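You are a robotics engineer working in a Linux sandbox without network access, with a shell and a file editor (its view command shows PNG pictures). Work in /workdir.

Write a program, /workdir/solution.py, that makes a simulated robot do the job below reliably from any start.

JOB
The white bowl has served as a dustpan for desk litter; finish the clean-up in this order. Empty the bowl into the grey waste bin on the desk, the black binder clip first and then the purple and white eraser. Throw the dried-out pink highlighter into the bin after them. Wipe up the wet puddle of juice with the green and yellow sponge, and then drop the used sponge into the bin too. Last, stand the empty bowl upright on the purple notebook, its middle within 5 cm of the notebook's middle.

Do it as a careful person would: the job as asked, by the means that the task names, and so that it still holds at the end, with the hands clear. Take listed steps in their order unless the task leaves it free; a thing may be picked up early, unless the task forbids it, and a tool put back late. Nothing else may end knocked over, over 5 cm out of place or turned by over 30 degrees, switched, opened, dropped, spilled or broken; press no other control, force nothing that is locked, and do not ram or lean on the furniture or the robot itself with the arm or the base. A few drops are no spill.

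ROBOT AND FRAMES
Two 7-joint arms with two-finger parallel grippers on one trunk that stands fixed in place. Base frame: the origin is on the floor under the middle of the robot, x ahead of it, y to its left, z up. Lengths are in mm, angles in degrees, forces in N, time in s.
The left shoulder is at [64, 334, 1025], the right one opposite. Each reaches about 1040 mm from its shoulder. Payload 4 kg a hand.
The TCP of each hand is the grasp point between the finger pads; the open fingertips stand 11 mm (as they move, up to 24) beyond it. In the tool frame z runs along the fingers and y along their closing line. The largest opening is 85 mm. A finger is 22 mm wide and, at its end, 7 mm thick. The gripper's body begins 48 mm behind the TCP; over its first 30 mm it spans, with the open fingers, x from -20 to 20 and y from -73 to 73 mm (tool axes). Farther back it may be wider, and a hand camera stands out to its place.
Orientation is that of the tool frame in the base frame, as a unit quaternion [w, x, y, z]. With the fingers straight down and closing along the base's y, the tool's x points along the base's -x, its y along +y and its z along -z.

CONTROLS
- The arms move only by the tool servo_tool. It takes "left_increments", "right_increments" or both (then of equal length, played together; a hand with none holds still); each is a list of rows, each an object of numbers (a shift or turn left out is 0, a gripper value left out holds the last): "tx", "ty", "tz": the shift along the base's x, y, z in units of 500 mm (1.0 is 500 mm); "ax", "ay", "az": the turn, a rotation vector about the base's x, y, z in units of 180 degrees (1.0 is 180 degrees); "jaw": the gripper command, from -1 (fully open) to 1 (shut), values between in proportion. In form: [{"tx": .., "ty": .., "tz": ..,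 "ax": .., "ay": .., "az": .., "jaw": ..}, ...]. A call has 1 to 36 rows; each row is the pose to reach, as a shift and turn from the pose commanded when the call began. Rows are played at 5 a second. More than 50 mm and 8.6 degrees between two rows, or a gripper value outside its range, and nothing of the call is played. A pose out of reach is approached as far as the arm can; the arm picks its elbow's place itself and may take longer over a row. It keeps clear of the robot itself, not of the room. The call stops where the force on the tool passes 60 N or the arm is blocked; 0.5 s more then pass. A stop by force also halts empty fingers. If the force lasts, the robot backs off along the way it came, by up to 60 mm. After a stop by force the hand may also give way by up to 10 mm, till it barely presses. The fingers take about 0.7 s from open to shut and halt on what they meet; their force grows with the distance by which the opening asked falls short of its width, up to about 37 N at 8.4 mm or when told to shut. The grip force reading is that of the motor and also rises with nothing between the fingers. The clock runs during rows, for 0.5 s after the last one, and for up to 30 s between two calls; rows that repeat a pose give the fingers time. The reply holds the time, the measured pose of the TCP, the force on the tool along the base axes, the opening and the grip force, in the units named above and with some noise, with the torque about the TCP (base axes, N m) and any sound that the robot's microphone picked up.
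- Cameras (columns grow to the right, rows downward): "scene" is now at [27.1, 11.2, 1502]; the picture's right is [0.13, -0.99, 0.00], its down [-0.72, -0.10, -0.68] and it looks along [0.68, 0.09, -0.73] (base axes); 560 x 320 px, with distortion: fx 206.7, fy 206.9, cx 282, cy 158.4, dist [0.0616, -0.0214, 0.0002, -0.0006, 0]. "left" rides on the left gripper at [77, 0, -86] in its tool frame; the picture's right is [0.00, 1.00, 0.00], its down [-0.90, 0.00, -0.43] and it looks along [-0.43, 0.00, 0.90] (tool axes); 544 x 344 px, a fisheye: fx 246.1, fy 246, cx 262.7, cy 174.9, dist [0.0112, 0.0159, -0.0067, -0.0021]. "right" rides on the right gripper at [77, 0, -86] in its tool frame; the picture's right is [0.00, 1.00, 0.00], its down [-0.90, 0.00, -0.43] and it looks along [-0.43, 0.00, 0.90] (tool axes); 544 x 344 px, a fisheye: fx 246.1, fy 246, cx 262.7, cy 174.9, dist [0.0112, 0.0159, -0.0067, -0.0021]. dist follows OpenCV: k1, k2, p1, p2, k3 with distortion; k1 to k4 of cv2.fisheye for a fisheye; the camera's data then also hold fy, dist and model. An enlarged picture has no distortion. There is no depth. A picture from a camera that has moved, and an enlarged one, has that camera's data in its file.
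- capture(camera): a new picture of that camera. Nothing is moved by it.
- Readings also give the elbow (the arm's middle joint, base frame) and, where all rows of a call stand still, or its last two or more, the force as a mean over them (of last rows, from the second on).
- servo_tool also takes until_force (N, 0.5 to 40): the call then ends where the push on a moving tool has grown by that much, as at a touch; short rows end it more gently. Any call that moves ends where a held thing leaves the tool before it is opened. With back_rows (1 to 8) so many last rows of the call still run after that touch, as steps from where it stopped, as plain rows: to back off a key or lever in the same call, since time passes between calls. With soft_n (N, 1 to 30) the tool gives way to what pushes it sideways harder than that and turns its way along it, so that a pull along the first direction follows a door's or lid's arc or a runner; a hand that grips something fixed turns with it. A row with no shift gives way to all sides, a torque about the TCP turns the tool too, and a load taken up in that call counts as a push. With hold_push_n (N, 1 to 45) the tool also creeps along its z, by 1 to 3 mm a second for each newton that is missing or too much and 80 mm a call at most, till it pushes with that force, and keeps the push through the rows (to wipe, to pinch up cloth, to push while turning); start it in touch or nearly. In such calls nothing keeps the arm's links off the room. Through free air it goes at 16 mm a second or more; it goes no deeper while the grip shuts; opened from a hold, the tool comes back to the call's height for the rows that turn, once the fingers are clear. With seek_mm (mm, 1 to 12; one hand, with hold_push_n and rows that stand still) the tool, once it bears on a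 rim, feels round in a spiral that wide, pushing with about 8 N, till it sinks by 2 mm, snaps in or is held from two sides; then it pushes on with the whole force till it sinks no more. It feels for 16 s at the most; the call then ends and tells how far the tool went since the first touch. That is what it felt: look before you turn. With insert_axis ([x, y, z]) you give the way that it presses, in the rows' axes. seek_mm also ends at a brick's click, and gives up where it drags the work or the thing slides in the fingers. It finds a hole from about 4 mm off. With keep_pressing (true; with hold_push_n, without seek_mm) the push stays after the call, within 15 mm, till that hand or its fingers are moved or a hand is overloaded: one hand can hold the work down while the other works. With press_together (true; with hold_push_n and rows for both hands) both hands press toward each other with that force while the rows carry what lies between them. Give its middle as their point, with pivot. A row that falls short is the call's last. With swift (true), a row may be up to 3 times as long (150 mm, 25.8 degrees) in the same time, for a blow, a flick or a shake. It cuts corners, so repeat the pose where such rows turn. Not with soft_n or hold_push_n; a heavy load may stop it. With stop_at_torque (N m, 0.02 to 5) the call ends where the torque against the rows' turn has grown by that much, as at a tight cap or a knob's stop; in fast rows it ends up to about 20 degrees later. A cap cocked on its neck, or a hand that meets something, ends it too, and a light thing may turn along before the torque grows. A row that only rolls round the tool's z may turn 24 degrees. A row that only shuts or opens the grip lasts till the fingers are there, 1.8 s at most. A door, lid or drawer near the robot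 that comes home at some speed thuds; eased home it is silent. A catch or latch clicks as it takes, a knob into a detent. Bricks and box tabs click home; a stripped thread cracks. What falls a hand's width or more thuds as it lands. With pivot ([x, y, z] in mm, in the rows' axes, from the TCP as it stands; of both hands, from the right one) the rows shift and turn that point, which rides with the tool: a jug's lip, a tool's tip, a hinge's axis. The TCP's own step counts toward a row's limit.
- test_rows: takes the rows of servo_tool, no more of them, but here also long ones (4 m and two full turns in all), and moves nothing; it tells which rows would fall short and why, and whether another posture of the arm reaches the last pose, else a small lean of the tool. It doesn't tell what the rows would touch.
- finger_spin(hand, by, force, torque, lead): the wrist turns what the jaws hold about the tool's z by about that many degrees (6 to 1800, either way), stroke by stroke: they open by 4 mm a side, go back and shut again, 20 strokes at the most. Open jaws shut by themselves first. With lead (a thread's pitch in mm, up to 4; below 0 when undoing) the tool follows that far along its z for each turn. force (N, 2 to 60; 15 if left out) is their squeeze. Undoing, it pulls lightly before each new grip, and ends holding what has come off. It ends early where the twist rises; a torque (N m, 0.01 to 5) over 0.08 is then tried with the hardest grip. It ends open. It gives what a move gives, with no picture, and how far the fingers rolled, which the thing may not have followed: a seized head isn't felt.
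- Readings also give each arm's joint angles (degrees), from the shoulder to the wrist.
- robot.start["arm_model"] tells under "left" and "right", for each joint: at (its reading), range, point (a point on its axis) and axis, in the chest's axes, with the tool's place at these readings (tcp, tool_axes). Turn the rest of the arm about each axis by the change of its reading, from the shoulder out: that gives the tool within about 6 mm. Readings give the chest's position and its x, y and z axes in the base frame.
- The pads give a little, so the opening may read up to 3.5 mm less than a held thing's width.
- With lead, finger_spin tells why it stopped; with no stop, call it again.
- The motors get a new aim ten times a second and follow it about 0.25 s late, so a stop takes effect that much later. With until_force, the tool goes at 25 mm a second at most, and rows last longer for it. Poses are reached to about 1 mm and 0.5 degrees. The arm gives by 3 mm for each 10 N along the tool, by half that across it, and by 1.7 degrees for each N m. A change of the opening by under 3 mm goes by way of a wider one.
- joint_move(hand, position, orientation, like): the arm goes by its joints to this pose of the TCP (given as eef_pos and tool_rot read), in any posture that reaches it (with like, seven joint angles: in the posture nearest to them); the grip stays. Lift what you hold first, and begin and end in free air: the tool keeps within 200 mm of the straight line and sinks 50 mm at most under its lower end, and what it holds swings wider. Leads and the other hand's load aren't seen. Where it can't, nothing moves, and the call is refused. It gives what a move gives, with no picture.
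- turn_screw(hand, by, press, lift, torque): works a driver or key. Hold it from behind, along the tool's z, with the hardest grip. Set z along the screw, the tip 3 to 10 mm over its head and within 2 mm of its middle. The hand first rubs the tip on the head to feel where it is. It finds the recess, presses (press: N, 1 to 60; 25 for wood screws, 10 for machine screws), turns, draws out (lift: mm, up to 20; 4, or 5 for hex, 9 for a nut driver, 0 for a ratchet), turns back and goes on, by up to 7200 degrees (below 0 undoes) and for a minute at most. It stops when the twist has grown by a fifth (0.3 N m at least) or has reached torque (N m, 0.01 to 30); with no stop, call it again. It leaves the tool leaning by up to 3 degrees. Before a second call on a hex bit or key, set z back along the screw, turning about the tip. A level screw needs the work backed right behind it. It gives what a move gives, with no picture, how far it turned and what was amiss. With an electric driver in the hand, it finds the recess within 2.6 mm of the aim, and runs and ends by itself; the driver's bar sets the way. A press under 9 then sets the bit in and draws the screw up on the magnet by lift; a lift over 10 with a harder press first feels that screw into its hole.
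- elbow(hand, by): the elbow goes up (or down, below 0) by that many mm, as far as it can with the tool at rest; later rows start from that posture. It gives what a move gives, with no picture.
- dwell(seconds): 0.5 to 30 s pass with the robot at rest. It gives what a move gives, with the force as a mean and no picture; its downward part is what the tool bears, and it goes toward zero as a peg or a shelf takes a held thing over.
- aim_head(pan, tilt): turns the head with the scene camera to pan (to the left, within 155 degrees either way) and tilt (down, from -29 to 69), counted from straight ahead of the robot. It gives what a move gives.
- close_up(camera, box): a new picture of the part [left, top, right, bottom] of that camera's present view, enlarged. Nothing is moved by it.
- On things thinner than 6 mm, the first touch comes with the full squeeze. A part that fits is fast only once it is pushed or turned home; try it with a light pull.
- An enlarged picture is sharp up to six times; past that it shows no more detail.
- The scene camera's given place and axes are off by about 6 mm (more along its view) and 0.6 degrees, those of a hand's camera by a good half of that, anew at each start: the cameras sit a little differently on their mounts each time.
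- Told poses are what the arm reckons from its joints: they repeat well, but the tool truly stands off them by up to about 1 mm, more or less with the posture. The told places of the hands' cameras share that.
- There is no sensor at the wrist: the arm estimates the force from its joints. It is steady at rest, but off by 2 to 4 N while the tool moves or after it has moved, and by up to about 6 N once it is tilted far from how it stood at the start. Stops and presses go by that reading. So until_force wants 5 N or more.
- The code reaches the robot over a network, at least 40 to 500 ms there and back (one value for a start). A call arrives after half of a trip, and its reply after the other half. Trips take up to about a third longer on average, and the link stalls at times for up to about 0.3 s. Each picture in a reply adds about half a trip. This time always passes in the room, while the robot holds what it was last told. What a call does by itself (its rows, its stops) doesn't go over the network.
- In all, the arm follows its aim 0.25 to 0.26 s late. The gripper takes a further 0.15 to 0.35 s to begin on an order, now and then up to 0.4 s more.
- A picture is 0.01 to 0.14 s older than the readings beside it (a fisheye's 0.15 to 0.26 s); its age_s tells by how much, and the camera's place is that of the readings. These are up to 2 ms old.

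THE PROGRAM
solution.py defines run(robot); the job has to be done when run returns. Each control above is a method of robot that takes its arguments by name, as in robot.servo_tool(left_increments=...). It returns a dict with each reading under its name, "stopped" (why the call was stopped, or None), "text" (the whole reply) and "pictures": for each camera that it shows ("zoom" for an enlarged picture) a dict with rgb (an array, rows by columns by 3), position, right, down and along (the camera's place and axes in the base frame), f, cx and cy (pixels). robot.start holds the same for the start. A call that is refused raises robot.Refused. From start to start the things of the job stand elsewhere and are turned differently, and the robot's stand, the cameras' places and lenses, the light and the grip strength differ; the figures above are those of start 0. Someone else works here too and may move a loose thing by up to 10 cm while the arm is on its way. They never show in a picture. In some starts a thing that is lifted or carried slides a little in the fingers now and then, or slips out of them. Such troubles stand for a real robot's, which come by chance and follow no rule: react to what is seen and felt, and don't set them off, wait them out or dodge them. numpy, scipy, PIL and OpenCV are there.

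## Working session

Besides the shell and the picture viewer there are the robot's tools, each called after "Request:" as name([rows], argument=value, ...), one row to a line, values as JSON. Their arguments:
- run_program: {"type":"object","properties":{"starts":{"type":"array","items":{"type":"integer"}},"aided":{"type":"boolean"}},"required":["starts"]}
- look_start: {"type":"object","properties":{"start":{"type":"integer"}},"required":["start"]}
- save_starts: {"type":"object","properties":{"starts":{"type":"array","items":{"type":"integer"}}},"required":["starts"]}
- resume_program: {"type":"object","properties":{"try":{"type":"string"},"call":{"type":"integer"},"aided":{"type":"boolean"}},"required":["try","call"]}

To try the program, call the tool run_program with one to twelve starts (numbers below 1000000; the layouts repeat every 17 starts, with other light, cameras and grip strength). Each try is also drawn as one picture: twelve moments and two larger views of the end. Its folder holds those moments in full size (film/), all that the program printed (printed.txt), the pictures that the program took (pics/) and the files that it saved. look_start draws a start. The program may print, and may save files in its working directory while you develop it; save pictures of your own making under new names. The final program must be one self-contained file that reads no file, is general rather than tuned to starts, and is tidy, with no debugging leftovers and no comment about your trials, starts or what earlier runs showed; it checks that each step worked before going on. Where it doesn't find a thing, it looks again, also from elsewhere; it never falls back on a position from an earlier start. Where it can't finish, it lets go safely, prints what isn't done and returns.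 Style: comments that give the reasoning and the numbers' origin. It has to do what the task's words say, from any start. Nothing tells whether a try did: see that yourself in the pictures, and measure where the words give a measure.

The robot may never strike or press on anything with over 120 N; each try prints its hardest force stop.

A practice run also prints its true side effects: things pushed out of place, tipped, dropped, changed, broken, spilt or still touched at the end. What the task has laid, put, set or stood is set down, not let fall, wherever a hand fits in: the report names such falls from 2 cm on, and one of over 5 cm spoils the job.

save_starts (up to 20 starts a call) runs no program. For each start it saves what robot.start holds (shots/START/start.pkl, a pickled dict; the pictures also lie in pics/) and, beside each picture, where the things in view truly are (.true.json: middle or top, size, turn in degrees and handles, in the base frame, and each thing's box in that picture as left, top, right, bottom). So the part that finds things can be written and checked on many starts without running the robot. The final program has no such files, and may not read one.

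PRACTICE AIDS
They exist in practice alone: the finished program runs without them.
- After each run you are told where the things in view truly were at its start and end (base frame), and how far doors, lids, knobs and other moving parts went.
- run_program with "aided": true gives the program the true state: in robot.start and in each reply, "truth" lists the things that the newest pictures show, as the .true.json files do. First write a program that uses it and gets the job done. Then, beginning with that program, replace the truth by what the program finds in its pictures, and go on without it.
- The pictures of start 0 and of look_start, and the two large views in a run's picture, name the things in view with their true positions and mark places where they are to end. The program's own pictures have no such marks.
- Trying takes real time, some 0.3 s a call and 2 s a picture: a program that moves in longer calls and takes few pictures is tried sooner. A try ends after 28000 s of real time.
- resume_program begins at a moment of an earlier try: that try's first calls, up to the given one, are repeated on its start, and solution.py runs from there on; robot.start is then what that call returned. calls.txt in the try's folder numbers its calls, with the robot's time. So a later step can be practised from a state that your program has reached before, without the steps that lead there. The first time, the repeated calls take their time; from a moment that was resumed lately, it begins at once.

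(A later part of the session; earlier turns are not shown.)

```bash
cd /workdir && sed -n 1,330p src/50_job.py
```

```text
# ---------------------------------------------------------------- the job

# All litter is gripped across its second size. opening: on the way down; squeeze: what the fingers are then told
# (the sponge gets about 6 N); slides: places along it that may be gripped; tips: heights of the fingertips over
# what it lies on, the best first (the sponge's stay high, so that they don't scrape the desk in wiping).
Thing = namedtuple('Thing', 'name size find colour opening squeeze slides tips')
CLIP = Thing('binder clip', CLIP_SIZE, find_clip, None, 41, 0, (0,), np.arange(3, 14, 1.5))
ERASER = Thing('eraser', ERASER_SIZE, find_eraser, is_purple, 38, 0, (-8, 0, 8), np.arange(2.5, 17, 1.5))
HIGHLIGHTER = Thing('highlighter', HIGHLIGHTER_SIZE, find_highlighter, is_pink, 32, 0, range(-36, 37, 12), (3, 4.5, 6, 7.5))
SPONGE = Thing('sponge', SPONGE_SIZE, find_sponge, is_sponge, 82, 43, (0,), (12, 15))
BOWL = Thing('bowl', None, None, None, 36, 0, None, None)
# What a hand holds: its pose, the thing's middle and heading, and the opening, all at the grip; corners in the tool frame.
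Held = namedtuple('Held', 'thing grasp centre angle width corners')

NOTEBOOK_TOP = DESK_Z + NOTEBOOK_SIZE[2]
# Out of the other arm's way and out of the scene camera's view of the desk; the left one keeps off the shelf.
PARKED = {'left': np.array([380.0, 400, 1170, 60, 0, 0]), 'right': np.array([300.0, -620, 1150, -140, 0, 0])}
# Points on each arm's side of the desk whose views, some 400 mm across, together cover it.
LOOKOUTS = {'left': ((480, 400), (640, 400), (500, -150)), 'right': ((500, -200), (680, -120), (500, -520), (680, -420))}
ATTEMPTS = 5


class Job:
    def __init__(self, robot):
        self.robot, self.desk = robot, Desk()
        self.left, self.right = Arm(robot, 'left', self.desk), Arm(robot, 'right', self.desk)
        self.scene_error = np.zeros(6)
        self.sighted = {}               # the last sighting of each thing that has not been touched since
        self.notebook = None
        self.wet = np.empty((0, 2))     # points of the puddle that have not been seen dry

    # -- keeping track

    def scene(self):
        return Picture(self.robot.capture(camera='scene')['pictures']['scene'], self.scene_error)

    def update(self, picture, accuracy):
        """Follow the bin and the bowl, which someone may move; a shift within the picture's accuracy is none."""
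        for name, find in (('bin', find_bin), ('bowl', find_bowl)):
            place = getattr(self.desk, name)
            seen = place is not None and find(picture, square(place, 130))
            if seen and distance(seen.centre, place) > accuracy:
                setattr(self.desk, name, seen.centre)
        return picture

    def watch(self):
        return self.update(self.scene(), 8)

    def views(self, arm, near):
        """Pictures from one place after another, beginning where the thing is most likely to be."""
        yield self.update(arm.look_at(np.r_[near[:2], DESK_Z], 430), 4)
        yield self.watch()
        for spot in LOOKOUTS[arm.name]:
            yield self.update(arm.look_at(np.r_[spot, DESK_Z], 430, turn=90), 4)

    def locate(self, thing, picture, box=WORK_AREA):
        if thing is BOWL:
            raised = self.notebook and find_bowl(picture, square(self.notebook.centre, 90), NOTEBOOK_TOP)
            return raised or find_bowl(picture, box)
        if thing is CLIP:       # the desk holds other small black things, so it has to lie where bare wood was
            return find_clip(picture, box, lambda spot: self.desk.in_bowl(spot) or self.desk.share_bare(spot, 10) > 0.9)
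        return thing.find(picture, box, self.desk.holds)

    def search(self, arm, thing):
        near = self.desk.bowl if thing is BOWL and self.desk.bowl is not None else arm.pose
        seen = self.sighted.pop(thing.name, None) or first(self.locate(thing, picture) for picture in self.views(arm, near))
        if seen is None:
            raise NotDone('the %s is nowhere to be seen' % thing.name)
        return seen

    def look_into_bin(self, turn=0):
        """From 240 mm over the rim, which then fits the picture; the whole bottom shows from there."""
        return self.update(self.right.look_at(np.r_[self.desk.bin, BIN_TOP - 60], 300, turn), 0)

    def survey(self):
        """Find the bin and the bowl, and use them to learn how the right hand's and the scene's cameras sit."""
        def heads():
            for pan in (0, -20, 20):
                self.robot.aim_head(pan=pan, tilt=50)
                yield self.scene()

        waste_bin = first(map(find_bin, itertools.chain(heads(), (arm.picture() for arm in (self.left, self.right)))))
        if waste_bin is None:
            raise NotDone('the bin is nowhere to be seen')
        self.desk.bin = waste_bin.centre
        self.left.go(PARKED['left'])
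        self.sighted[BOWL.name] = find_bowl(self.right.picture()) or find_bowl(self.scene())
        self.desk.bowl = self.search(self.right, BOWL).centre
        # Four quarter turns over the bowl, with the fingertips 45 mm over the bin's rim.
        bearing = heading(self.desk.bowl - self.right.shoulder[:2])
        yaws = bearing - np.array([45, 135, 225, 315])
        pictures = []
        for yaw in sorted(yaws, key=lambda yaw: abs(yaw - self.right.pose[3])):
            self.right.go(self.right.within_reach(np.r_[self.desk.bowl, BIN_TOP + 56, yaw, 0, 0]))
            pictures.append(self.update(self.right.picture(), 0))
        sightings = [(picture, find_bowl(picture, square(self.desk.bowl, 30))) for picture in pictures]
        error, misfit = hand_camera_error(sightings) if all(bowl for _, bowl in sightings) else (None, np.inf)
        if misfit > 1.2:        # it is about 0.4 mm for a bowl that stays put
            self.desk.bowl = None
            raise Mishap('the bowl did not stay in its place')
        self.right.mount_error = error
        for picture in pictures:
            picture.calibrate(error)
            self.desk.note_bare(picture)
        self.update(pictures[-1], 0)
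        for thing in (CLIP, HIGHLIGHTER, SPONGE):
            self.sighted[thing.name] = first(self.locate(thing, picture) for picture in reversed(pictures))
        self.wet = self.puddle_in(pictures)
        scene = self.scene()
        self.look_into_bin()
        pairs = [(np.r_[seen.centre, z], true) for seen, z, true in
                 ((find_bin(scene), BIN_TOP - 2, self.desk.bin), (find_bowl(scene), DESK_Z + BOWL_HEIGHT - 2, self.desk.bowl))
                 if seen and distance(seen.centre, true) < 35]
        if pairs:
            self.scene_error = scene_camera_error(scene, *map(np.array, zip(*pairs)))
        scene.calibrate(self.scene_error)
        self.notebook = find_notebook(scene)

    def puddle_in(self, pictures):
        """The points of the largest wet patch in any of the pictures."""
        patches = [patch for picture in pictures for patch in find_juice(picture, WORK_AREA, self.desk.holds) if patch.area > 1000]
        return max(patches, key=lambda patch: patch.area).points if patches else np.empty((0, 2))

    # -- picking up

    def best_grasp(self, arm, poses, cost, thing):
        """The cheapest of the poses, with the open hand judged all the way down from the hover; None if none will do."""
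        cost = cost + arm.effort(poses) + np.max(
            [arm.strain(backed(poses, by), thing.opening, mind_bowl=thing is not BOWL) for by in (0, 30, 65, HOVER)], axis=0)
        return poses[cost.argmin()] if np.isfinite(cost.min()) else None

    def middle_of(self, thing, seen):
        if thing is BOWL:
            return np.r_[seen.centre, seen.points[0, 2] + 2 - BOWL_HEIGHT]        # the middle of its foot
        return np.r_[seen.centre, DESK_Z + BOWL_FLOOR * self.desk.in_bowl(seen.centre) + thing.size[2] / 2]

    def plan_pinch(self, thing, seen):
        """A grip across a thing, leaning and sliding along it as far as its neighbours ask for."""
        arm, middle = self.right, self.middle_of(thing, seen)
        self.desk.map_clutter(without=(seen, thing.size))
        choices = np.array([(slide, tips, yaw, *lean) for slide, tips, yaw, lean in
                            itertools.product(thing.slides, thing.tips, arm.yaws(seen.angle, 180), LEANS)])
        poses = np.c_[middle + choices[:, :1] * np.r_[direction(seen.angle), 0], choices[:, 2:]]
        poses = backed(poses, fingertip(thing.size[1]) - thing.size[2] / 2 + choices[:, 1])
        return self.best_grasp(arm, poses, 0.04 * abs(choices[:, 0]) + 0.7 * (choices[:, 1] - thing.tips[0]), thing)

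    def plan_rim_grip(self, thing, seen):
        """A grip on the bowl's wall: tips 24 mm under the rim, fingers leaning out by the wall's 12 degrees."""
        arm, middle = self.left, self.middle_of(thing, seen)
        self.desk.bowl = seen.centre
        self.desk.map_clutter()
        choices = np.array([(side, along, yaw) for side in range(0, 360, 15) for along in (-24, -12, 0, 12, 24)
                            for yaw in arm.yaws(side + 90, 180)])
        out, round_the_rim = direction(choices[:, 0]), direction(choices[:, 0] + 90)
        poses = np.c_[middle[:2] + 68 * out, np.full(len(out), middle[2] + BOWL_HEIGHT - 24),
                      choices[:, 2], 12 * out + choices[:, 1:2] * round_the_rim]
        # Of equal sides, the one towards the shoulder leaves most reach for lifting the bowl over the bin.
        return self.best_grasp(arm, backed(poses, fingertip(10)), 0.01 * distance(poses, arm.shoulder), thing)

    def approach(self, arm, thing):
        """Hover over a thing until it is seen to be where it was expected; returns that sighting, its picture and the grasp."""
        plan = self.plan_rim_grip if thing is BOWL else self.plan_pinch
        seen, picture = self.search(arm, thing), None
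        for _ in range(5):
            grasp = plan(thing, seen)
            if grasp is None:
                self.sighted[thing.name] = seen
                self.make_room(thing)
            hover = backed(grasp, HOVER)
            if picture is None or not np.allclose(arm.pose, hover, atol=10):
                arm.go(hover, thing.opening)
            if picture is not None:
                return seen, picture, grasp
            self.watch()
            picture = self.update(arm.picture(), 0)
            expected, seen = seen, self.locate(thing, picture, square(seen.centre, 120))
            if seen is None:
                raise Mishap('the %s is not where it was' % thing.name)
            if distance(seen.centre, expected.centre) > 15 or abs(wrap(seen.angle - expected.angle, 180)) > 20:
                picture = None
        raise Mishap('the %s does not stay in its place' % thing.name)

    def make_room(self, thing):
        """Once the bowl is empty, the left hand may take it up early and wait with it low over the notebook."""
        if thing in (CLIP, ERASER, BOWL) or self.desk.bowl is None:
            raise Mishap('there is no room for the hand at the %s' % thing.name)
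        self.attempt(self.left, BOWL, self.hold_over_notebook)
        raise Mishap('the bowl was in the way')

    def pick_up(self, arm, thing):
        if thing is BOWL:
            self.right.go(PARKED['right'])
        seen, picture, grasp = self.approach(arm, thing)
        arm.move([backed(grasp, 70), grasp], step=10, until_force=GUARD)
        if np.linalg.norm(arm.pose[:3] - grasp[:3]) > 5:
            raise Mishap('the fingers met something above the %s' % thing.name)
        arm.grip(thing.squeeze)
        middle = self.middle_of(thing, seen)
        if thing is BOWL:
            corners = np.vstack([circle(middle, radius, middle[2] + height, 12) for radius, height in BOWL_OUTSIDE[[0, 2, 5]]])
        else:
            corners = middle + about_vertical(seen.angle).apply(np.array(list(itertools.product((-1, 0, 1), (-1, 1), (-1, 1)))) * thing.size / 2)
        arm.held = Held(thing, grasp, middle, seen.angle, arm.opening, orientation(grasp).inv().apply(corners - grasp[:3]))
        self.check_grip(arm)
        if thing is BOWL:
            self.desk.bowl = None
        rider = thing is CLIP and self.locate(ERASER, picture, square(seen.centre, 120))
        if rider and distance(rider.centre, seen.centre) < 45:
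            self.shed(rider)
        else:
            arm.move([backed(grasp, HOVER) if thing is not BOWL else grasp + (0, 0, 60, 0, 0, 0)], step=25)
        self.check_grip(arm)

    def holding(self, arm):
        """Whether the thing is still in the hand. Shut fingers tell; the sponge, too soft for that, has to be seen."""
        if arm.held and arm.held.thing is SPONGE:
            patch = np.array([[(x, y, 0) for y in range(-12, 13, 4)] for x in range(-30, 31, 4)], float)
            colours, seen = arm.picture().sample(arm.pose[:3] + patch @ orientation(arm.pose).inv().as_matrix())
            return (is_sponge(colours) & seen).mean() > 0.3
        return arm.held is not None and arm.opening > 1.5

    def check_grip(self, arm):
        if not self.holding(arm):
            raise Mishap('the %s is not in the hand' % arm.held.thing.name)

    def plan_shedding(self, held, eraser):
        """Lift clip and eraser 30 mm, turn them inside the bowl, then lean by 44 degrees towards the handles or across them.

        The eraser slides at about 35 degrees, and the lift lets the 40 mm long handles dip. The turn brings the lean
        to a side that is within reach and away from the bin.
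        """
        handles = held.angle + 180 * (direction(held.angle) @ (eraser.centre - held.centre[:2]) < 0)
        pivot = np.r_[(held.centre[:2] + eraser.centre) / 2, DESK_Z]
        choices, paths = list(itertools.product(range(-180, 181, 20), SIDES, (0, 12))), []
        for turn, side, rise in choices:
            turning = [carried(held.grasp, pivot, pivot + 30 * UP, turn * part) for part in (0, 1 / 3, 2 / 3, 1)]
            leaning = np.r_[0, 0, rise, 0, 44 * direction(handles + turn + side)]
            paths.append(turning + [turning[-1] + leaning * part for part in (0.25, 0.5, 0.75, 1)])
        cost = self.right.strain(np.reshape(paths, (-1, 6)), held.width).reshape(len(paths), -1).max(axis=1)
        homeward = np.array(paths)[:, -1, 4:] @ direction(heading(self.right.shoulder - pivot))     # this winds the wrist up
        cost += np.abs(choices) @ (0.015, 0.015, 0.05) + 0.1 * np.maximum(homeward, 0)
        _LOG.append('      shed %s %.1f' % (choices[cost.argmin()], cost.min()))
        return paths[cost.argmin()] if np.isfinite(cost.min()) else None

    def shed(self, eraser):
        """Tip the eraser off the clip's wire handles, on which it would ride along to the bin."""
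        arm = self.right
        path = self.plan_shedding(arm.held, eraser)
        if path:
            # Then upright again and up to the hover, set back so that the clip does not hide the bowl's bottom.
            hover = backed(path[3], HOVER - 30) - np.r_[orientation(path[3]).apply([15, 0, 0]), 0, 0, 0]
            arm.move([*path, path[-1], path[-1], path[-1] + (0, 0, 25, 0, 0, 0), hover], step=15)
            self.check_grip(arm)
            # On the handles it would be half as far from the camera, and so look far too large to be found.
            self.sighted[ERASER.name] = self.locate(ERASER, self.update(arm.picture(), 0), square(eraser.centre, 120))
        if not self.sighted.get(ERASER.name):
            self.put_back(arm)
            raise Mishap('the eraser was not seen to stay behind')

    def put_back(self, arm):
        """Set the held thing down where it was taken from, and draw back."""
        grasp, thing = arm.held.grasp, arm.held.thing
        arm.move(arm.route(grasp + (0, 0, 70, 0, 0, 0)))
        arm.move([grasp], step=5, until_force=GUARD)
        arm.held = None
        arm.grip(thing.opening)
        arm.move([backed(arm.pose, HOVER)], step=25)

    # -- what is done with a thing in the hand

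    def in_bin(self, thing, picture):
        view = TopView(picture, square(self.desk.bin, BIN_RADIUS), DESK_Z + 12, 1.5)
        bottom = view.seen & (distance(view.points, self.desk.bin) < BIN_FOOT_RADIUS)
        if thing is CLIP:       # black on the dark bottom: only its wires show, as thin lines well above the grain
            lines = cv2.morphologyEx(view.light, cv2.MORPH_TOPHAT, view.disc(5))[bottom]
            return bottom.any() and lines.max() > 0.08 + 2.5 * np.percentile(lines, 90)
        return bool(view.blobs(thing.colour(view.colour) & bottom, 3, 2, 150))

    def throw_away(self):
        arm = self.right
        held = arm.held
        self.watch()
        self.look_into_bin()
        poses = np.array([(*self.desk.bin, BIN_TOP + above, yaw, *lean) for above in range(30, 100, 15)
                          for yaw in arm.pose[3] + np.arange(-60, 61, 30) for lean in LEANS])
        poses[:, :2] -= orientation(poses).apply(held.corners.mean(axis=0))[:, :2]
        cost = arm.strain(poses, WIDE_OPEN) + arm.effort(poses) + 0.05 * poses[:, 2]
        if not np.isfinite(cost.min()):
            raise NotDone('the bin is out of reach')
        arm.go(poses[cost.argmin()])
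        self.check_grip(arm)
        arm.held = None
        arm.grip(WIDE_OPEN)
        thud, released = arm.heard_thud, arm.pose
        # What is too dark to be seen in there has still landed in it if it was heard to fall and the bin is under the spot.
        if not (self.in_bin(held.thing, self.look_into_bin()) or thud and distance(released, self.desk.bin) < 60
                or self.in_bin(held.thing, self.look_into_bin(turn=90))):
            raise Mishap('the %s is not to be seen in the bin' % held.thing.name)

    def plan_lanes(self):
        """Poses at the ends of lanes that cover the wet points, in the direction that is clearest and shortest.

        The sponge goes broadside, pushed by a finger, and laps over the puddle's edge and over the last lane.
        """
        arm, best = self.right, (np.inf, None)
        held = arm.held
        self.desk.map_clutter(without=(Blob(held.centre[:2], held.angle), SPONGE_SIZE))
        for angle, lap in itertools.product(arm.yaws(held.grasp[3], 15), (18, 8)):
            turn = angle - held.grasp[3]
            across, along = direction(held.angle + turn), direction(held.angle + turn + 90)
            u, v = self.wet @ along, self.wet @ across
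            spare = max(np.ptp(v) / 2 + lap - SPONGE_SIZE[0] / 2, 0)
            lanes = (v.min() + v.max()) / 2 + np.linspace(-spare, spare, int(np.ceil(spare / 25)) + 1)
            ends = (u.min() + 12 - lap, u.max() - 12 + lap)
            spots = [lane * across + end * along for k, lane in enumerate(lanes) for end in ends[::(-1)**k]]
            poses = np.array([carried(held.grasp, held.centre, np.r_[spot, held.centre[2]], turn) for spot in spots])
            way = spaced([poses[0] + (0, 0, 60, 0, 0, 0), *poses], 20) + (0, 0, GAPS_WANTED[0], 0, 0, 0)
            cost = arm.strain(way, held.width).max() + 0.02 * len(way) + arm.effort(poses)[0] - 0.1 * lap
            best = min(best, (cost, poses), key=lambda option: option[0])
        return best[1]

    def check_puddle(self, turn):
        """Keep of the wet points those that are not seen as dry wood, and add whatever juice shows round them."""
        middle = self.wet.mean(axis=0)
        picture = self.update(self.right.look_at(np.r_[middle, DESK_Z], 330, turn), 0)
        colours, seen = picture.sample(np.c_[self.wet, np.full(len(self.wet), DESK_Z)][None], cv2.GaussianBlur(picture.colour, (0, 0), 1.5))
        unsure = self.wet[~(seen & (is_wood(colours) | is_juice(colours)))[0]]
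        patches = find_juice(picture, square(middle, 130), lambda spot: self.desk.share_bare(spot, 10) > 0.9)
        self.wet = np.vstack([unsure] + [patch.points for patch in patches])
```

```bash
cd /workdir && sed -n '331,$p' src/50_job.py; cat devtail.py; cat build.sh; cat lg.py; cat pm.py
```

```text
        return len(self.wet) * 1.5**2 > 60      # less is a drop

    def wipe(self):
        arm = self.right
        if not len(self.wet):
            self.wet = next(filter(len, (self.puddle_in([picture]) for picture in self.views(arm, arm.pose))), self.wet)
        if not len(self.wet):
            raise NotDone('the puddle is nowhere to be seen')
        self.check_puddle(0)
        for round_ in range(5):
            self.watch()
            poses = self.plan_lanes()
            if poses is None:
                self.make_room(SPONGE)
            arm.go(poses[0] + (0, 0, 45, 0, 0, 0))
            if arm.move([poses[0] - (0, 0, 8, 0, 0, 0)], step=5, until_force=5):
                raise Mishap('the sponge did not touch the desk')
            # There and back again, at 60 mm a second and with a light push.
            for pose in [*poses[1:], *poses[-2::-1]]:
                if not arm.move([np.r_[pose[:2], arm.pose[2], pose[3:]]], step=12, hold_push_n=5):
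                    raise Mishap('the wiping was stopped')
            arm.move([arm.pose + (0, 0, 80, 0, 0, 0)], step=25)
            self.check_grip(arm)
            if not self.check_puddle(90 * (round_ % 2)):
                return
        raise NotDone('some juice is left')

    def hold_over_notebook(self):
        """Bring the bowl to 50 mm over the notebook's middle; returns the pose that would stand it there."""
        arm = self.left
        held, pose = arm.held, None
        for _ in range(4):
            seen = find_notebook(self.watch()) or find_notebook(arm.picture())
            if pose is not None and (seen is None or distance(seen.centre, self.notebook.centre) < 15):
                return pose
            self.notebook = seen or self.notebook or first(map(find_notebook, self.views(arm, np.array(LOOKOUTS['left'][0]))))
            if self.notebook is None:
                raise NotDone('the notebook is nowhere to be seen')
            poses = np.array([carried(held.grasp, held.centre, np.r_[self.notebook.centre, NOTEBOOK_TOP], turn)
                              for turn in range(-240, 241, 15)])
            self.desk.clutter_distance[:] = 100      # the notebook itself is all that lies under bowl and hand
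            # The hand comes from the robot's side if it can: beyond the notebook stand a shelf and a bottle.
            cost = (np.max([arm.strain(poses + (0, 0, up, 0, 0, 0), held.thing.opening) for up in (0, 50, 120)], axis=0)
                    + arm.effort(poses) + 0.04 * poses[:, 0])
            if not np.isfinite(cost.min()):
                raise NotDone('the notebook is out of reach')
            pose = poses[cost.argmin()]
            arm.go(pose + (0, 0, 50, 0, 0, 0))
            self.check_grip(arm)
        raise Mishap('the notebook does not stay in its place')

    def stand_bowl(self):
        arm = self.left
        pose = self.hold_over_notebook()
        # The bowl droops in the fingers and so lands up to 15 mm early; a stop above that may be noise and is tried again.
        for _ in range(3):
            if arm.move([pose - (0, 0, 12, 0, 0, 0)], step=3, until_force=5):
                raise Mishap('the bowl did not touch the notebook')
            if arm.pose[2] < pose[2] + 15:
                break
        arm.held = None
        arm.grip(BOWL.opening)
        arm.move([backed(arm.pose, HOVER)], step=20)
        for turn in (0, 90):
            picture = arm.look_at(np.r_[self.notebook.centre, NOTEBOOK_TOP], 400, turn)
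            notebook = find_notebook(picture)
            self.notebook = notebook or self.notebook
            self.sighted[BOWL.name] = bowl = self.locate(BOWL, picture)
            if bowl and notebook and distance(bowl.centre, notebook.centre) < 35:       # 50 are allowed
                return
        raise Mishap('the bowl is not seen upright on the middle of the notebook')

    # -- the order of things

    def attempt(self, arm, thing, use):
        """Get hold of a thing and use it; after a miss, a slip or a surprise, look for it anew and begin again."""
        for _ in range(ATTEMPTS):
            try:
                if thing and not arm.held:
                    self.pick_up(arm, thing)
                return use()
            except Mishap as mishap:
                reason = str(mishap)
                print('Trying again:', reason)
            fell, over_bin = arm.held and not self.holding(arm), thing and arm.pose[2] > BIN_TOP
            if fell:
                arm.held = None
            if arm.pose[2] < DESK_Z + HOVER:
                arm.move([backed(arm.pose, HOVER)], thing.opening if thing and not arm.held else None, step=20)
            if fell and use == self.throw_away and over_bin and self.in_bin(thing, self.look_into_bin()):
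                return None
        raise NotDone(reason)

    def steps(self):
        return [('find the bin and the bowl', self.right, None, self.survey),
                ('put the binder clip into the bin', self.right, CLIP, self.throw_away),
                ('put the eraser into the bin', self.right, ERASER, self.throw_away),
                ('throw the highlighter into the bin', self.right, HIGHLIGHTER, self.throw_away),
                ('wipe up the juice', self.right, SPONGE, self.wipe),
                ('drop the sponge into the bin', self.right, SPONGE, self.throw_away),
                ('stand the bowl on the notebook', self.left, BOWL, self.stand_bowl)]

    def clear_hands(self):
        for arm in (self.right, self.left):
            try:
                if self.holding(arm):
                    self.put_back(arm)
                arm.held = None
                if self.desk.bin is not None:
                    arm.go(PARKED[arm.name])
            except (Mishap, self.robot.Refused) as trouble:
                print('The %s arm stays where it is: %s' % (arm.name, trouble))


def run(robot):
    job = Job(robot)
    to_do = job.steps()
    try:
        while to_do:
            job.attempt(*to_do[0][1:])
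            print('Done:', to_do.pop(0)[0])
    except (NotDone, Mishap, robot.Refused) as trouble:
        print('Giving up: %s. Not done: %s.' % (trouble, '; '.join(step[0] for step in to_do)))
    job.clear_hands()


# ================================================================ development only
import pickle as _pickle, traceback as _tb, time as _time
SIDES = _SIDES if '_SIDES' in globals() else range(-90, 91, 30)
_LOG = []
_PICS = []
def _f(a):
    return '[' + ' '.join('%.0f' % x if abs(x) > 20 else '%.1f' % x for x in np.ravel(a)) + ']'
class _Proxy:
    def __init__(s, r):
        s.r = r; s.start = r.start; s.Refused = r.Refused; s.n = 0; s.clock = 0; s.T = {}
    def __getattr__(s, k):
        fn = getattr(s.r, k)
        def call(**kw):
            r = fn(**kw); s.n += 1
            for t in r.get('truth', []): s.T[t['name']] = t
            who = '<'.join(f.name for f in _tb.extract_stack()[-2:-8:-1] if f.name not in ('attempt', 'run', '_run', '<genexpr>', '<module>', '_call'))
            if k == 'capture':
                _PICS.append((s.n, kw['camera'], who, r['pictures'][kw['camera']], dict(s.T) if 'truth' in r else None))
                _LOG.append('%3d pic#%d %s %s' % (s.n, len(_PICS) - 1, kw['camera'], who))
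            else:
                s.clock = r.get('clock', s.clock)
                h = kw.get('hand') or ('left' if 'left_increments' in kw else 'right')
                extra = [l for l in r['text'].split('\n') if not l.startswith(('left_', 'right_', 'chest', 'head', 'clock', 'left joints', 'right joints'))]
                _LOG.append('%3d t%.0f %s %s n%d %s pos%s w%.1f f%.0f F%s q%s e%s %s' % (s.n, s.clock, h[0], who, len(kw.get(h + '_increments', [])), {a: b for a, b in kw.items() if 'incr' not in a and a != 'hand'} or '',
                    _f(r[h + '_eef_pos']), r[h + '_gripper_width'], r[h + '_finger_force'], _f(r[h + '_contact_force']), _f(r[h + '_joint angles']), _f(r[h + '_elbow']), (' | '.join(extra))[:300]))
            return r
        return call
def _spy(cls, name, show):
    old = getattr(cls, name)
    def _call(self, *a, **k):
        r = old(self, *a, **k)
        try: _LOG.append('      %s: %s' % (name, show(self, r, *a, **k)))
        except Exception as e: _LOG.append('      %s: log error %r' % (name, e))
        return r
    setattr(cls, name, _call)
def _blob(b): return None if b is None else '%s a%.0f %s' % (_f(b.centre), b.angle, '' if b.length is None else '%.0fx%.0f' % (b.length, b.width))
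_spy(Job, 'locate', lambda s, r, t, *a: '%s %s' % (t.name, _blob(r)))
_spy(Job, 'update', lambda s, r, *a: 'bin %s bowl %s' % (_f(s.desk.bin), None if s.desk.bowl is None else _f(s.desk.bowl)))
_spy(Job, 'best_grasp', lambda s, r, arm, p, c, t: None if r is None else '%s gaps %s' % (_f(r), _f(np.min([arm.gaps(backed(r, b)[None], t.opening, t is not BOWL)[0] for b in (0, 30, 65, 100)], axis=0))))
_spy(Job, 'in_bin', lambda s, r, t, p: '%s %s' % (t.name, r))
_spy(Job, 'check_puddle', lambda s, r, t: 'wet %.0f' % (len(s.wet) * 2.25))
_spy(Job, 'plan_lanes', lambda s, r: None if r is None else ' '.join(map(_f, r)))
_spy(Job, 'survey', lambda s, r: 'err %s scene %s book %s wet %d' % (_f(s.right.mount_error), _f(s.scene_error), _blob(s.notebook), len(s.wet) * 2.25))
_spy(Arm, 'route', lambda s, r, g: '%s gaps %s' % (' '.join(map(_f, r)), _f(s.gaps(spaced([s.pose, *r], 20), max(s.opening, 40)).min(axis=0))))
_run, _print = run, print
def print(*a):
    _LOG.append('>>> ' + ' '.join(map(str, a)))
    if not str(a[0]).startswith('Done'): _print(*a)
def run(robot):
    p = _Proxy(robot); t = _time.process_time()
    try:
        _run(p)
    except Exception:
        _LOG.append(_tb.format_exc()); _print(_tb.format_exc()[-700:])
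    _print('steps done', sum(l.startswith('>>> Done') for l in _LOG), 'clock', p.clock, 'cpu %.0f' % (_time.process_time() - t))
    open('log.txt', 'w').write('\n'.join(_LOG) + '\n'); _pickle.dump(_PICS, open('pics.pkl', 'wb'))
#!/bin/bash
cd /workdir
if [ "$1" = final ]; then cat src/*.py > solution.py; else cat src/*.py devtail.py > solution.py; fi
python3 -c "import solution" && wc -l solution.py
# compact log: python3 lg.py rundir from_pattern to_pattern
import sys,re
L=open(sys.argv[1]+'/log.txt').read().split('\n'); a=sys.argv[2] if len(sys.argv)>2 else ''; b=sys.argv[3] if len(sys.argv)>3 else '~~~'
on=False
for l in L:
    if not on and a in l: on=True
    if on:
        if 'update:' in l and '-u' not in sys.argv or 'scene<' in l or ('route:' in l and '-r' not in sys.argv): continue
        l=l.replace('servo<move<','').replace('<pick_up','').replace('right picture<','').replace('right hand out of reach, approached as far as the arm can: row 1','')
        if '-q' not in sys.argv: l=re.sub(r' q\[[^]]*\]','',l)
        print(l.strip()[:230])
        if b in l: break
# python3 pm.py rundir cols scale idx...   montage of the program's pictures
import sys,pickle,cv2,numpy as np
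P=pickle.load(open(sys.argv[1]+'/pics.pkl','rb')); cols=int(sys.argv[2]); sc=float(sys.argv[3])
idx=[int(a) for a in sys.argv[4:]] or range(len(P)); ims=[]
for i in idx:
    n,c,who,p,_=P[i]; im=cv2.resize(p['rgb'][:,:,::-1],(int(544*sc),int(344*sc)),interpolation=cv2.INTER_AREA if sc<1 else cv2.INTER_CUBIC).copy()
    cv2.putText(im,f"#{i} {who.split('<')[1] if '<' in who else who}",(3,14),0,.45,(0,255,255)); ims.append(im)
while len(ims)%cols: ims.append(ims[0]*0)
cv2.imwrite('/workdir/view/a.png',np.vstack([np.hstack(ims[i:i+cols]) for i in range(0,len(ims),cols)]))
```

Request:
run_program(starts=[205,207,210,217,219,220])

```text
start 205: the program ran to its end; ended at 251 s after 123 calls; force stops 0; side effects: none; picture: runs/011_start205/film.png
truly, at the start (base frame, mm): binder clip middle [500.0, -358.0, 766.0], turned -174.0 degrees; waste bin middle [524.0, 52.0, 885.0], turned 91.0 degrees; eraser middle [496.0, -371.0, 770.0], turned -175.0 degrees; highlighter middle [690.0, -130.0, 758.0], turned -90.0 degrees; sponge middle [686.0, -500.0, 766.0]; cereal bowl middle [495.0, -359.0, 784.0], turned 96.0 degrees; notebook middle [542.0, 472.0, 756.0], turned -31.0 degrees
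truly, at the end (base frame, mm): waste bin middle [524.0, 52.0, 885.0], turned 91.0 degrees; cereal bowl middle [536.0, 463.0, 797.0], turned 149.0 degrees; notebook middle [542.0, 472.0, 756.0], turned -31.0 degrees
truly, parts that move: record player start key slides from 0 (shut) to 2 (open) mm: -0 at the start, -0 to -0 on the way, -0 at the end; record player volume knob turns from -140 (shut) to 140 (open) degrees: -140 at the start, -140 to -140 on the way, -140 at the end; speed switch slides from 0 (shut) to 30 (open) mm: 0 at the start, 0 to 0 on the way, 0 at the end; platter turns from 0 (shut) to 360 (open) degrees: -0 at the start, -0 to -0 on the way, -0 at the end; tonearm turns from 14 (shut) to -2 (open) degrees: 13.9 at the start, 13.9 to 13.9 on the way, 13.9 at the end; tape rewind key slides from 0 (shut) to 2 (open) mm: -0 at the start, -0 to -0 on the way, -0 at the end; tape stop key slides from 0 (shut) to 2 (open) mm: -0 at the start, -0 to -0 on the way, -0 at the end; tape play key slides from 0 (shut) to 2 (open) mm: -0 at the start, -0 to -0 on the way, -0 at the end
Trying again: the bowl is not in the hand
Trying again: the right arm was stopped on its way
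steps done 7 clock 250.3 cpu 8

start 207: the program ran to its end; ended at 201 s after 120 calls; force stops 0; side effects: none; picture: runs/011_start207/film.png
truly, at the start (base frame, mm): binder clip middle [423.0, -138.0, 766.0], turned -179.0 degrees; waste bin middle [422.0, 141.0, 885.0], turned 4.0 degrees; eraser middle [418.0, -151.0, 770.0], turned 180.0 degrees; highlighter middle [590.0, -80.0, 758.0], turned -90.0 degrees; sponge middle [435.0, -387.0, 766.0]; cereal bowl middle [418.0, -139.0, 784.0], turned 91.0 degrees; notebook middle [461.0, 463.0, 756.0], turned 162.0 degrees
truly, at the end (base frame, mm): waste bin middle [422.0, 141.0, 885.0], turned 4.0 degrees; highlighter middle [461.0, 162.0, 762.0], turned -89.0 degrees; cereal bowl middle [453.0, 450.0, 797.0], turned 173.0 degrees; notebook middle [461.0, 463.0, 756.0], turned 162.0 degrees; left tempo fader middle [402.0, -758.0, 791.0], slid to 18.0 (shut 0.0, open 36.0); left play key middle [385.0, -782.0, 787.0], slid to -0.0 (shut 0.0, open 2.0); left deck first pad middle [419.0, -780.0, 787.0], slid to -0.0 (shut 0.0, open 2.0); left cue key middle [384.0, -808.0, 787.0], slid to -0.0 (shut 0.0, open 2.0); left deck second pad middle [418.0, -799.0, 787.0], slid to -0.0 (shut 0.0, open 2.0); left beat key middle [384.0, -834.0, 787.0], slid to -0.0 (shut 0.0, open 2.0); left deck third pad middle [418.0, -819.0, 787.0], slid to -0.0 (shut 0.0, open 2.0); left jog wheel middle [479.0, -802.0, 793.0], turned to -0.0 degrees (shut 0.0, open 360.0); left deck fourth pad middle [418.0, -838.0, 787.0], slid to -0.0 (shut 0.0, open 2.0); crossfader middle [381.0, -871.0, 792.0], slid to 0.8 (shut 0.0, open 42.0)
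truly, parts that move: tape stop key slides from 0 (shut) to 2 (open) mm: -0 at the start, -0 to -0 on the way, -0 at the end; speed switch slides from 0 (shut) to 30 (open) mm: 0 at the start, 0 to 0 on the way, 0 at the end; tape rewind key slides from 0 (shut) to 2 (open) mm: -0 at the start, -0 to -0 on the way, -0 at the end; tape play key slides from 0 (shut) to 2 (open) mm: -0 at the start, -0 to -0 on the way, -0 at the end; tape record key slides from 0 (shut) to 2 (open) mm: -0 at the start, -0 to -0 on the way, -0 at the end; record player start key slides from 0 (shut) to 2 (open) mm: -0 at the start, -0 to -0 on the way, -0 at the end; platter turns from 0 (shut) to 360 (open) degrees: -0 at the start, -0 to -0 on the way, -0 at the end; tape recorder lid turns from 0 (shut) to 100 (open) degrees: -0 at the start, -0 to -0 on the way, -0 at the end
steps done 7 clock 201.4 cpu 8

start 210: the program ran to its end; ended at 209 s after 117 calls; force stops 0; side effects: bin was pushed out of place; picture: runs/011_start210/film.png
truly, at the start (base frame, mm): binder clip middle [596.0, -149.0, 766.0], turned 26.0 degrees; waste bin middle [537.0, 136.0, 885.0], turned 78.0 degrees; eraser middle [595.0, -136.0, 770.0], turned 25.0 degrees; highlighter middle [454.0, -185.0, 758.0], turned -91.0 degrees; sponge middle [485.0, -526.0, 766.0]; cereal bowl middle [600.0, -146.0, 784.0], turned -64.0 degrees; notebook middle [581.0, 415.0, 756.0], turned -163.0 degrees
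truly, at the end (base frame, mm): waste bin middle [500.0, 198.0, 885.0], turned 39.0 degrees; cereal bowl middle [598.0, -146.0, 784.0], turned -64.0 degrees; notebook middle [584.0, 425.0, 756.0], turned -163.0 degrees
truly, parts that move: tape stop key slides from 0 (shut) to 2 (open) mm: -0 at the start, -0 to -0 on the way, -0 at the end; tape recorder lid turns from 0 (shut) to 100 (open) degrees: -0 at the start, -0 to -0 on the way, -0 at the end; platter turns from 0 (shut) to 360 (open) degrees: -0 at the start, -0 to -0 on the way, -0 at the end; tape rewind key slides from 0 (shut) to 2 (open) mm: -0 at the start, -0 to -0 on the way, -0 at the end; tape play key slides from 0 (shut) to 2 (open) mm: -0 at the start, -0 to -0 on the way, -0 at the end; tape record key slides from 0 (shut) to 2 (open) mm: -0 at the start, -0 to -0 on the way, -0 at the end; speed switch slides from 0 (shut) to 30 (open) mm: 0 at the start, 0 to 0 on the way, 0 at the end; record player start key slides from 0 (shut) to 2 (open) mm: -0 at the start, -0 to -0 on the way, -0 at the end
Giving up: the notebook is out of reach. Not done: stand the bowl on the notebook.
steps done 6 clock 208.8 cpu 8

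start 217: the program ran to its end; ended at 239 s after 120 calls; force stops 0; side effects: none; picture: runs/011_start217/film.png
truly, at the start (base frame, mm): binder clip middle [570.0, -171.0, 766.0], turned 0.0 degrees; waste bin middle [537.0, 154.0, 885.0], turned -178.0 degrees; eraser middle [575.0, -158.0, 770.0], turned -1.0 degrees; highlighter middle [531.0, -61.0, 758.0], turned -169.0 degrees; sponge middle [517.0, -511.0, 766.0]; cereal bowl middle [575.0, -170.0, 784.0], turned -90.0 degrees; notebook middle [590.0, 475.0, 756.0], turned -130.0 degrees
truly, at the end (base frame, mm): waste bin middle [537.0, 154.0, 885.0], turned -178.0 degrees; cereal bowl middle [597.0, 478.0, 797.0], turned -57.0 degrees; notebook middle [590.0, 475.0, 756.0], turned -130.0 degrees
truly, parts that move: tape stop key slides from 0 (shut) to 2 (open) mm: -0 at the start, -0 to -0 on the way, -0 at the end; platter turns from 0 (shut) to 360 (open) degrees: -0 at the start, -0 to -0 on the way, -0 at the end; tape rewind key slides from 0 (shut) to 2 (open) mm: -0 at the start, -0 to -0 on the way, -0 at the end; tape play key slides from 0 (shut) to 2 (open) mm: -0 at the start, -0 to -0 on the way, -0 at the end; speed switch slides from 0 (shut) to 30 (open) mm: 0 at the start, 0 to 0 on the way, 0 at the end; tape record key slides from 0 (shut) to 2 (open) mm: -0 at the start, -0 to -0 on the way, -0 at the end; tape recorder lid turns from 0 (shut) to 100 (open) degrees: -0 at the start, -0 to -0 on the way, -0 at the end; record player start key slides from 0 (shut) to 2 (open) mm: -0 at the start, -0 to -0 on the way, -0 at the end
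steps done 7 clock 238.4 cpu 8

start 219: the program ran to its end; ended at 248 s after 113 calls; force stops 0; side effects: none; picture: runs/011_start219/film.png
truly, at the start (base frame, mm): binder clip middle [526.0, -125.0, 766.0], turned 1.0 degrees; waste bin middle [489.0, 120.0, 885.0], turned 102.0 degrees; eraser middle [531.0, -112.0, 770.0], turned 0.0 degrees; highlighter middle [640.0, -130.0, 758.0], turned -90.0 degrees; sponge middle [542.0, -540.0, 766.0]; cereal bowl middle [531.0, -124.0, 784.0], turned -89.0 degrees; notebook middle [549.0, 450.0, 756.0], turned -161.0 degrees
truly, at the end (base frame, mm): waste bin middle [489.0, 119.0, 885.0], turned 102.0 degrees; cereal bowl middle [545.0, 448.0, 797.0], turned -106.0 degrees; notebook middle [549.0, 450.0, 756.0], turned -161.0 degrees; left tempo fader middle [452.0, -808.0, 791.0], slid to 18.0 (shut 0.0, open 36.0); left play key middle [435.0, -832.0, 787.0], slid to -0.0 (shut 0.0, open 2.0)
truly, parts that move: tape stop key slides from 0 (shut) to 2 (open) mm: -0 at the start, -0 to -0 on the way, -0 at the end; tape recorder lid turns from 0 (shut) to 100 (open) degrees: -0 at the start, -0 to -0 on the way, -0 at the end; tape rewind key slides from 0 (shut) to 2 (open) mm: -0 at the start, -0 to -0 on the way, -0 at the end; tape play key slides from 0 (shut) to 2 (open) mm: -0 at the start, -0 to -0 on the way, -0 at the end; tape record key slides from 0 (shut) to 2 (open) mm: -0 at the start, -0 to -0 on the way, -0 at the end; speed switch slides from 0 (shut) to 30 (open) mm: 0 at the start, 0 to 0 on the way, 0 at the end; platter turns from 0 (shut) to 360 (open) degrees: -0 at the start, -0 to -0 on the way, -0 at the end; record player start key slides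 from 0 (shut) to 2 (open) mm: -0 at the start, -0 to -0 on the way, -0 at the end
steps done 7 clock 247.3 cpu 7

start 220: the program ran to its end; ended at 241 s after 119 calls; force stops 0; side effects: none; picture: runs/011_start220/film.png
truly, at the start (base frame, mm): binder clip middle [559.0, -141.0, 766.0], turned -173.0 degrees; waste bin middle [540.0, 149.0, 885.0], turned 94.0 degrees; eraser middle [556.0, -154.0, 770.0], turned -174.0 degrees; highlighter middle [647.0, -29.0, 758.0], turned 175.0 degrees; sponge middle [556.0, -554.0, 766.0]; cereal bowl middle [554.0, -142.0, 784.0], turned 97.0 degrees; notebook middle [529.0, 426.0, 756.0], turned -12.0 degrees
truly, at the end (base frame, mm): waste bin middle [540.0, 149.0, 885.0], turned 94.0 degrees; cereal bowl middle [521.0, 420.0, 797.0], turned 115.0 degrees; notebook middle [529.0, 426.0, 756.0], turned -12.0 degrees
truly, parts that move: tape stop key slides from 0 (shut) to 2 (open) mm: -0 at the start, -0 to -0 on the way, -0 at the end; tape recorder lid turns from 0 (shut) to 100 (open) degrees: -0 at the start, -0 to -0 on the way, -0 at the end; tape rewind key slides from 0 (shut) to 2 (open) mm: -0 at the start, -0 to -0 on the way, -0 at the end; tape play key slides from 0 (shut) to 2 (open) mm: -0 at the start, -0 to -0 on the way, -0 at the end; speed switch slides from 0 (shut) to 30 (open) mm: 0 at the start, 0 to 0 on the way, 0 at the end; tape record key slides from 0 (shut) to 2 (open) mm: -0 at the start, -0 to -0 on the way, -0 at the end; platter turns from 0 (shut) to 360 (open) degrees: -0 at the start, -0 to -0 on the way, -0 at the end; record player start key slides from 0 (shut) to 2 (open) mm: -0 at the start, -0 to -0 on the way, -0 at the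 end
steps done 7 clock 240.4 cpu 8
```

```bash
cd /workdir && python3 lg.py runs/011_start210 'Done: drop the sponge' -r -u -q
```

```text
>>> Done: drop the sponge into the bin
route: [300 -620 1150 -140 0.0 0.0] gaps [389 322 123 329]
101 t178 r go n19  pos[300 -621 1150] w85.1 f0 F[0.3 0.1 -0.5] q[0.0 13.1 66 80 -11.8 95 105] e[161 -339 1433]
route: [577 -108 1078 120 -7.0 12.1] gaps [247 253 56 255]
102 t182 l go<look_at<views n15  pos[577 -109 1078] w85.1 f0 F[-0.2 0.7 0.4] q[42 45 14.6 35 -16.6 88 26] e[286 133 1320]
103 pic#39 left picture<look_at<views<first<search
update: bin [538 137] bowl [600 -148]
locate: bowl [600 -148] a0
best_grasp: [536 -112 819 60 -10.4 6.0] gaps [40 inf 42 16.0]
route: [518 -101 916 60 -10.4 6.0] gaps [145 77 44 85]
104 t185 l go<approach n11  pos[518 -101 917] w36.0 f0 F[-0.1 2.7 0.7] q[48 41 7.4 72 -2.5 55 78] e[248 126 1341]
update: bin [589 255] bowl [589 -141]
106 pic#41 left picture<approach
update: bin [589 255] bowl [599 -147]
locate: bowl [599 -147] a0
best_grasp: [535 -110 819 60 -10.4 6.0] gaps [40 inf 136 14.4]
107 t190 l pick_up n14 {'until_force': 8.0} pos[535 -110 818] w36.0 f0 F[-0.3 1.4 -0.2] q[47 50 5.7 74 -2.3 45 78] e[285 98 1295]
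108 t192 l grip n3  pos[536 -110 819] w11.2 f43 F[0.4 1.6 0.2] q[47 50 5.7 74 -2.4 45 78] e[285 98 1294]
109 t193 l pick_up n5  pos[535 -110 878] w10.9 f43 F[0.2 1.6 -3.3] q[48 46 7.4 70 -3.2 53 79] e[268 109 1316]
update: bin [589 255] bowl None
111 pic#43 left picture<hold_over_notebook<stand_bowl
>>> Giving up: the notebook is out of reach. Not done: stand the bowl on the notebook.
route: [300 -620 1150 -140 0.0 0.0] gaps [389 inf 590 329]
112 t195 r go<clear_hands n3  pos[300 -620 1149] w85.1 f0 F[-0.5 -0.1 -0.8] q[0.3 12.9 66 80 -11.6 95 105] e[159 -339 1434]
route: [535 -110 889 60 -10.4 6.0] gaps [70 inf 145 100]
113 t196 l put_back<clear_hands n3  pos[536 -110 889] w10.9 f43 F[0.2 0.6 -2.8] q[48 45 7.6 70 -3.0 53 78] e[263 112 1322]
114 t200 l put_back<clear_hands n17 {'until_force': 8.0} pos[538 -111 826] w4.8 f41 F[0.0 2.5 3.7] q[48 49 6.8 75 -2.3 43 78] e[277 98 1301] stopped in row 17 (left hand): the force on the tool changed by as much as was asked; the
115 t203 l grip<put_back<clear_hands n3  pos[537 -111 826] w36.0 f0 F[-0.2 1.2 1.0] q[48 49 7.1 76 -2.0 42 77] e[274 97 1302]
116 t205 l put_back<clear_hands n7  pos[514 -99 920] w36.0 f0 F[-0.7 0.4 1.1] q[48 40 6.1 74 -0.8 54 77] e[244 131 1347]
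route: [339 429 1170 60 0.0 0.0] [380 400 1170 60 0.0 0.0] gaps [150 inf 33 100]
117 t209 l go<clear_hands n18  pos[380 399 1171] w36.0 f0 F[0.3 2.1 1.2] q[10.3 1.8 24 82 -0.7 97 134] e[77 333 1445]
```

View /workdir/runs/011_start210/film.png

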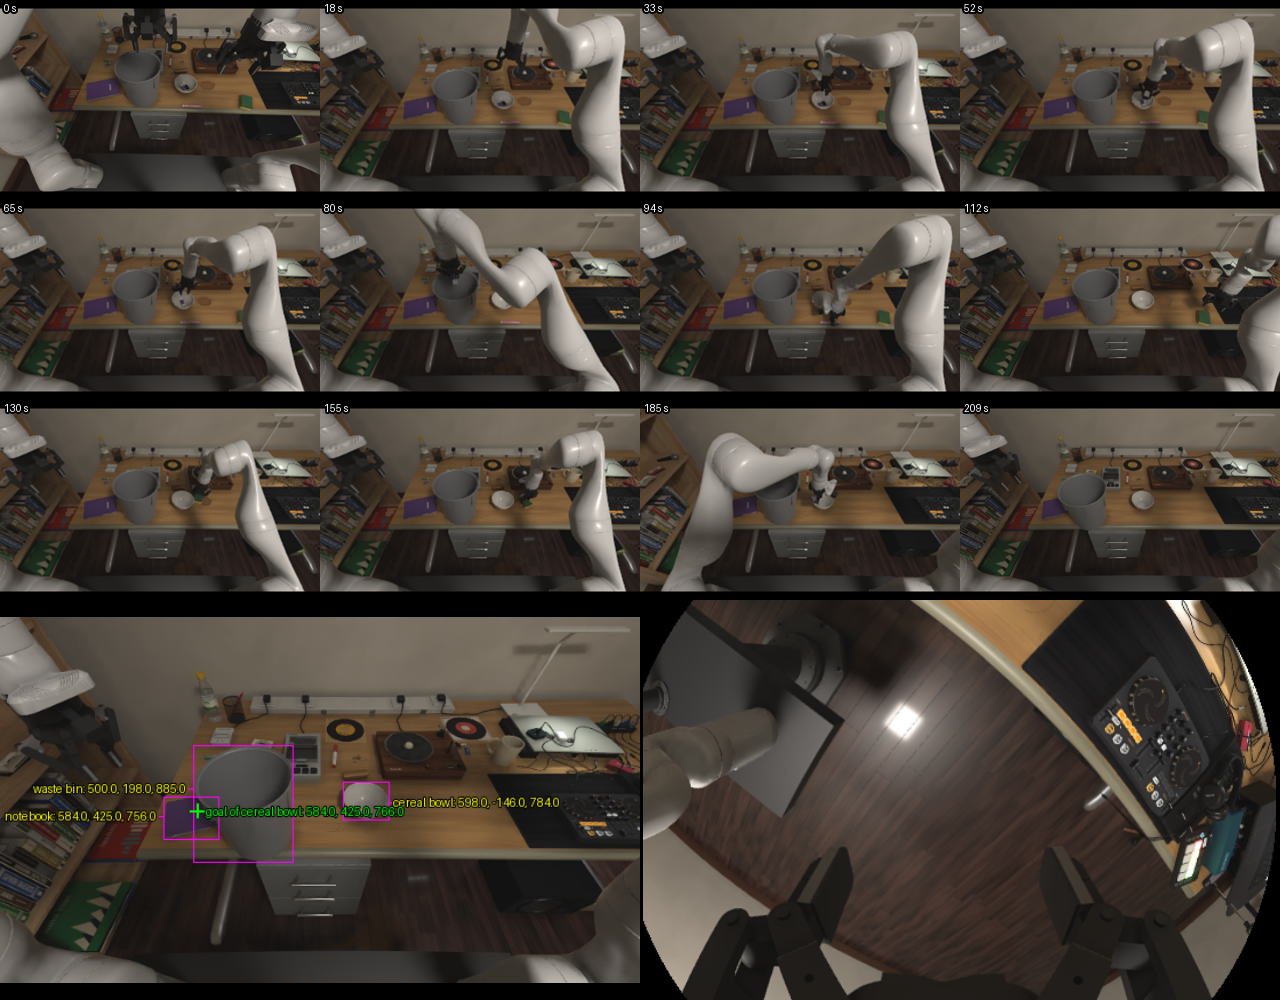

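```bash
cd /workdir && python3 pm.py runs/011_start210 2 1.2 39 40 41 42 && ls runs/011_start210 runs/011_start210/film && tail -5 runs/011_start210/printed.txt
```

```text
runs/011_start210:
calls.txt
film
film.png
log.txt
pics
pics.pkl
printed.txt
solution.py

runs/011_start210/film:
00_0s.png
01_18s.png
02_33s.png
03_52s.png
04_65s.png
05_80s.png
06_94s.png
07_112s.png
08_130s.png
09_155s.png
10_185s.png
11_209s.png
Giving up: the notebook is out of reach. Not done: stand the bowl on the notebook.
steps done 6 clock 208.8 cpu 8
```

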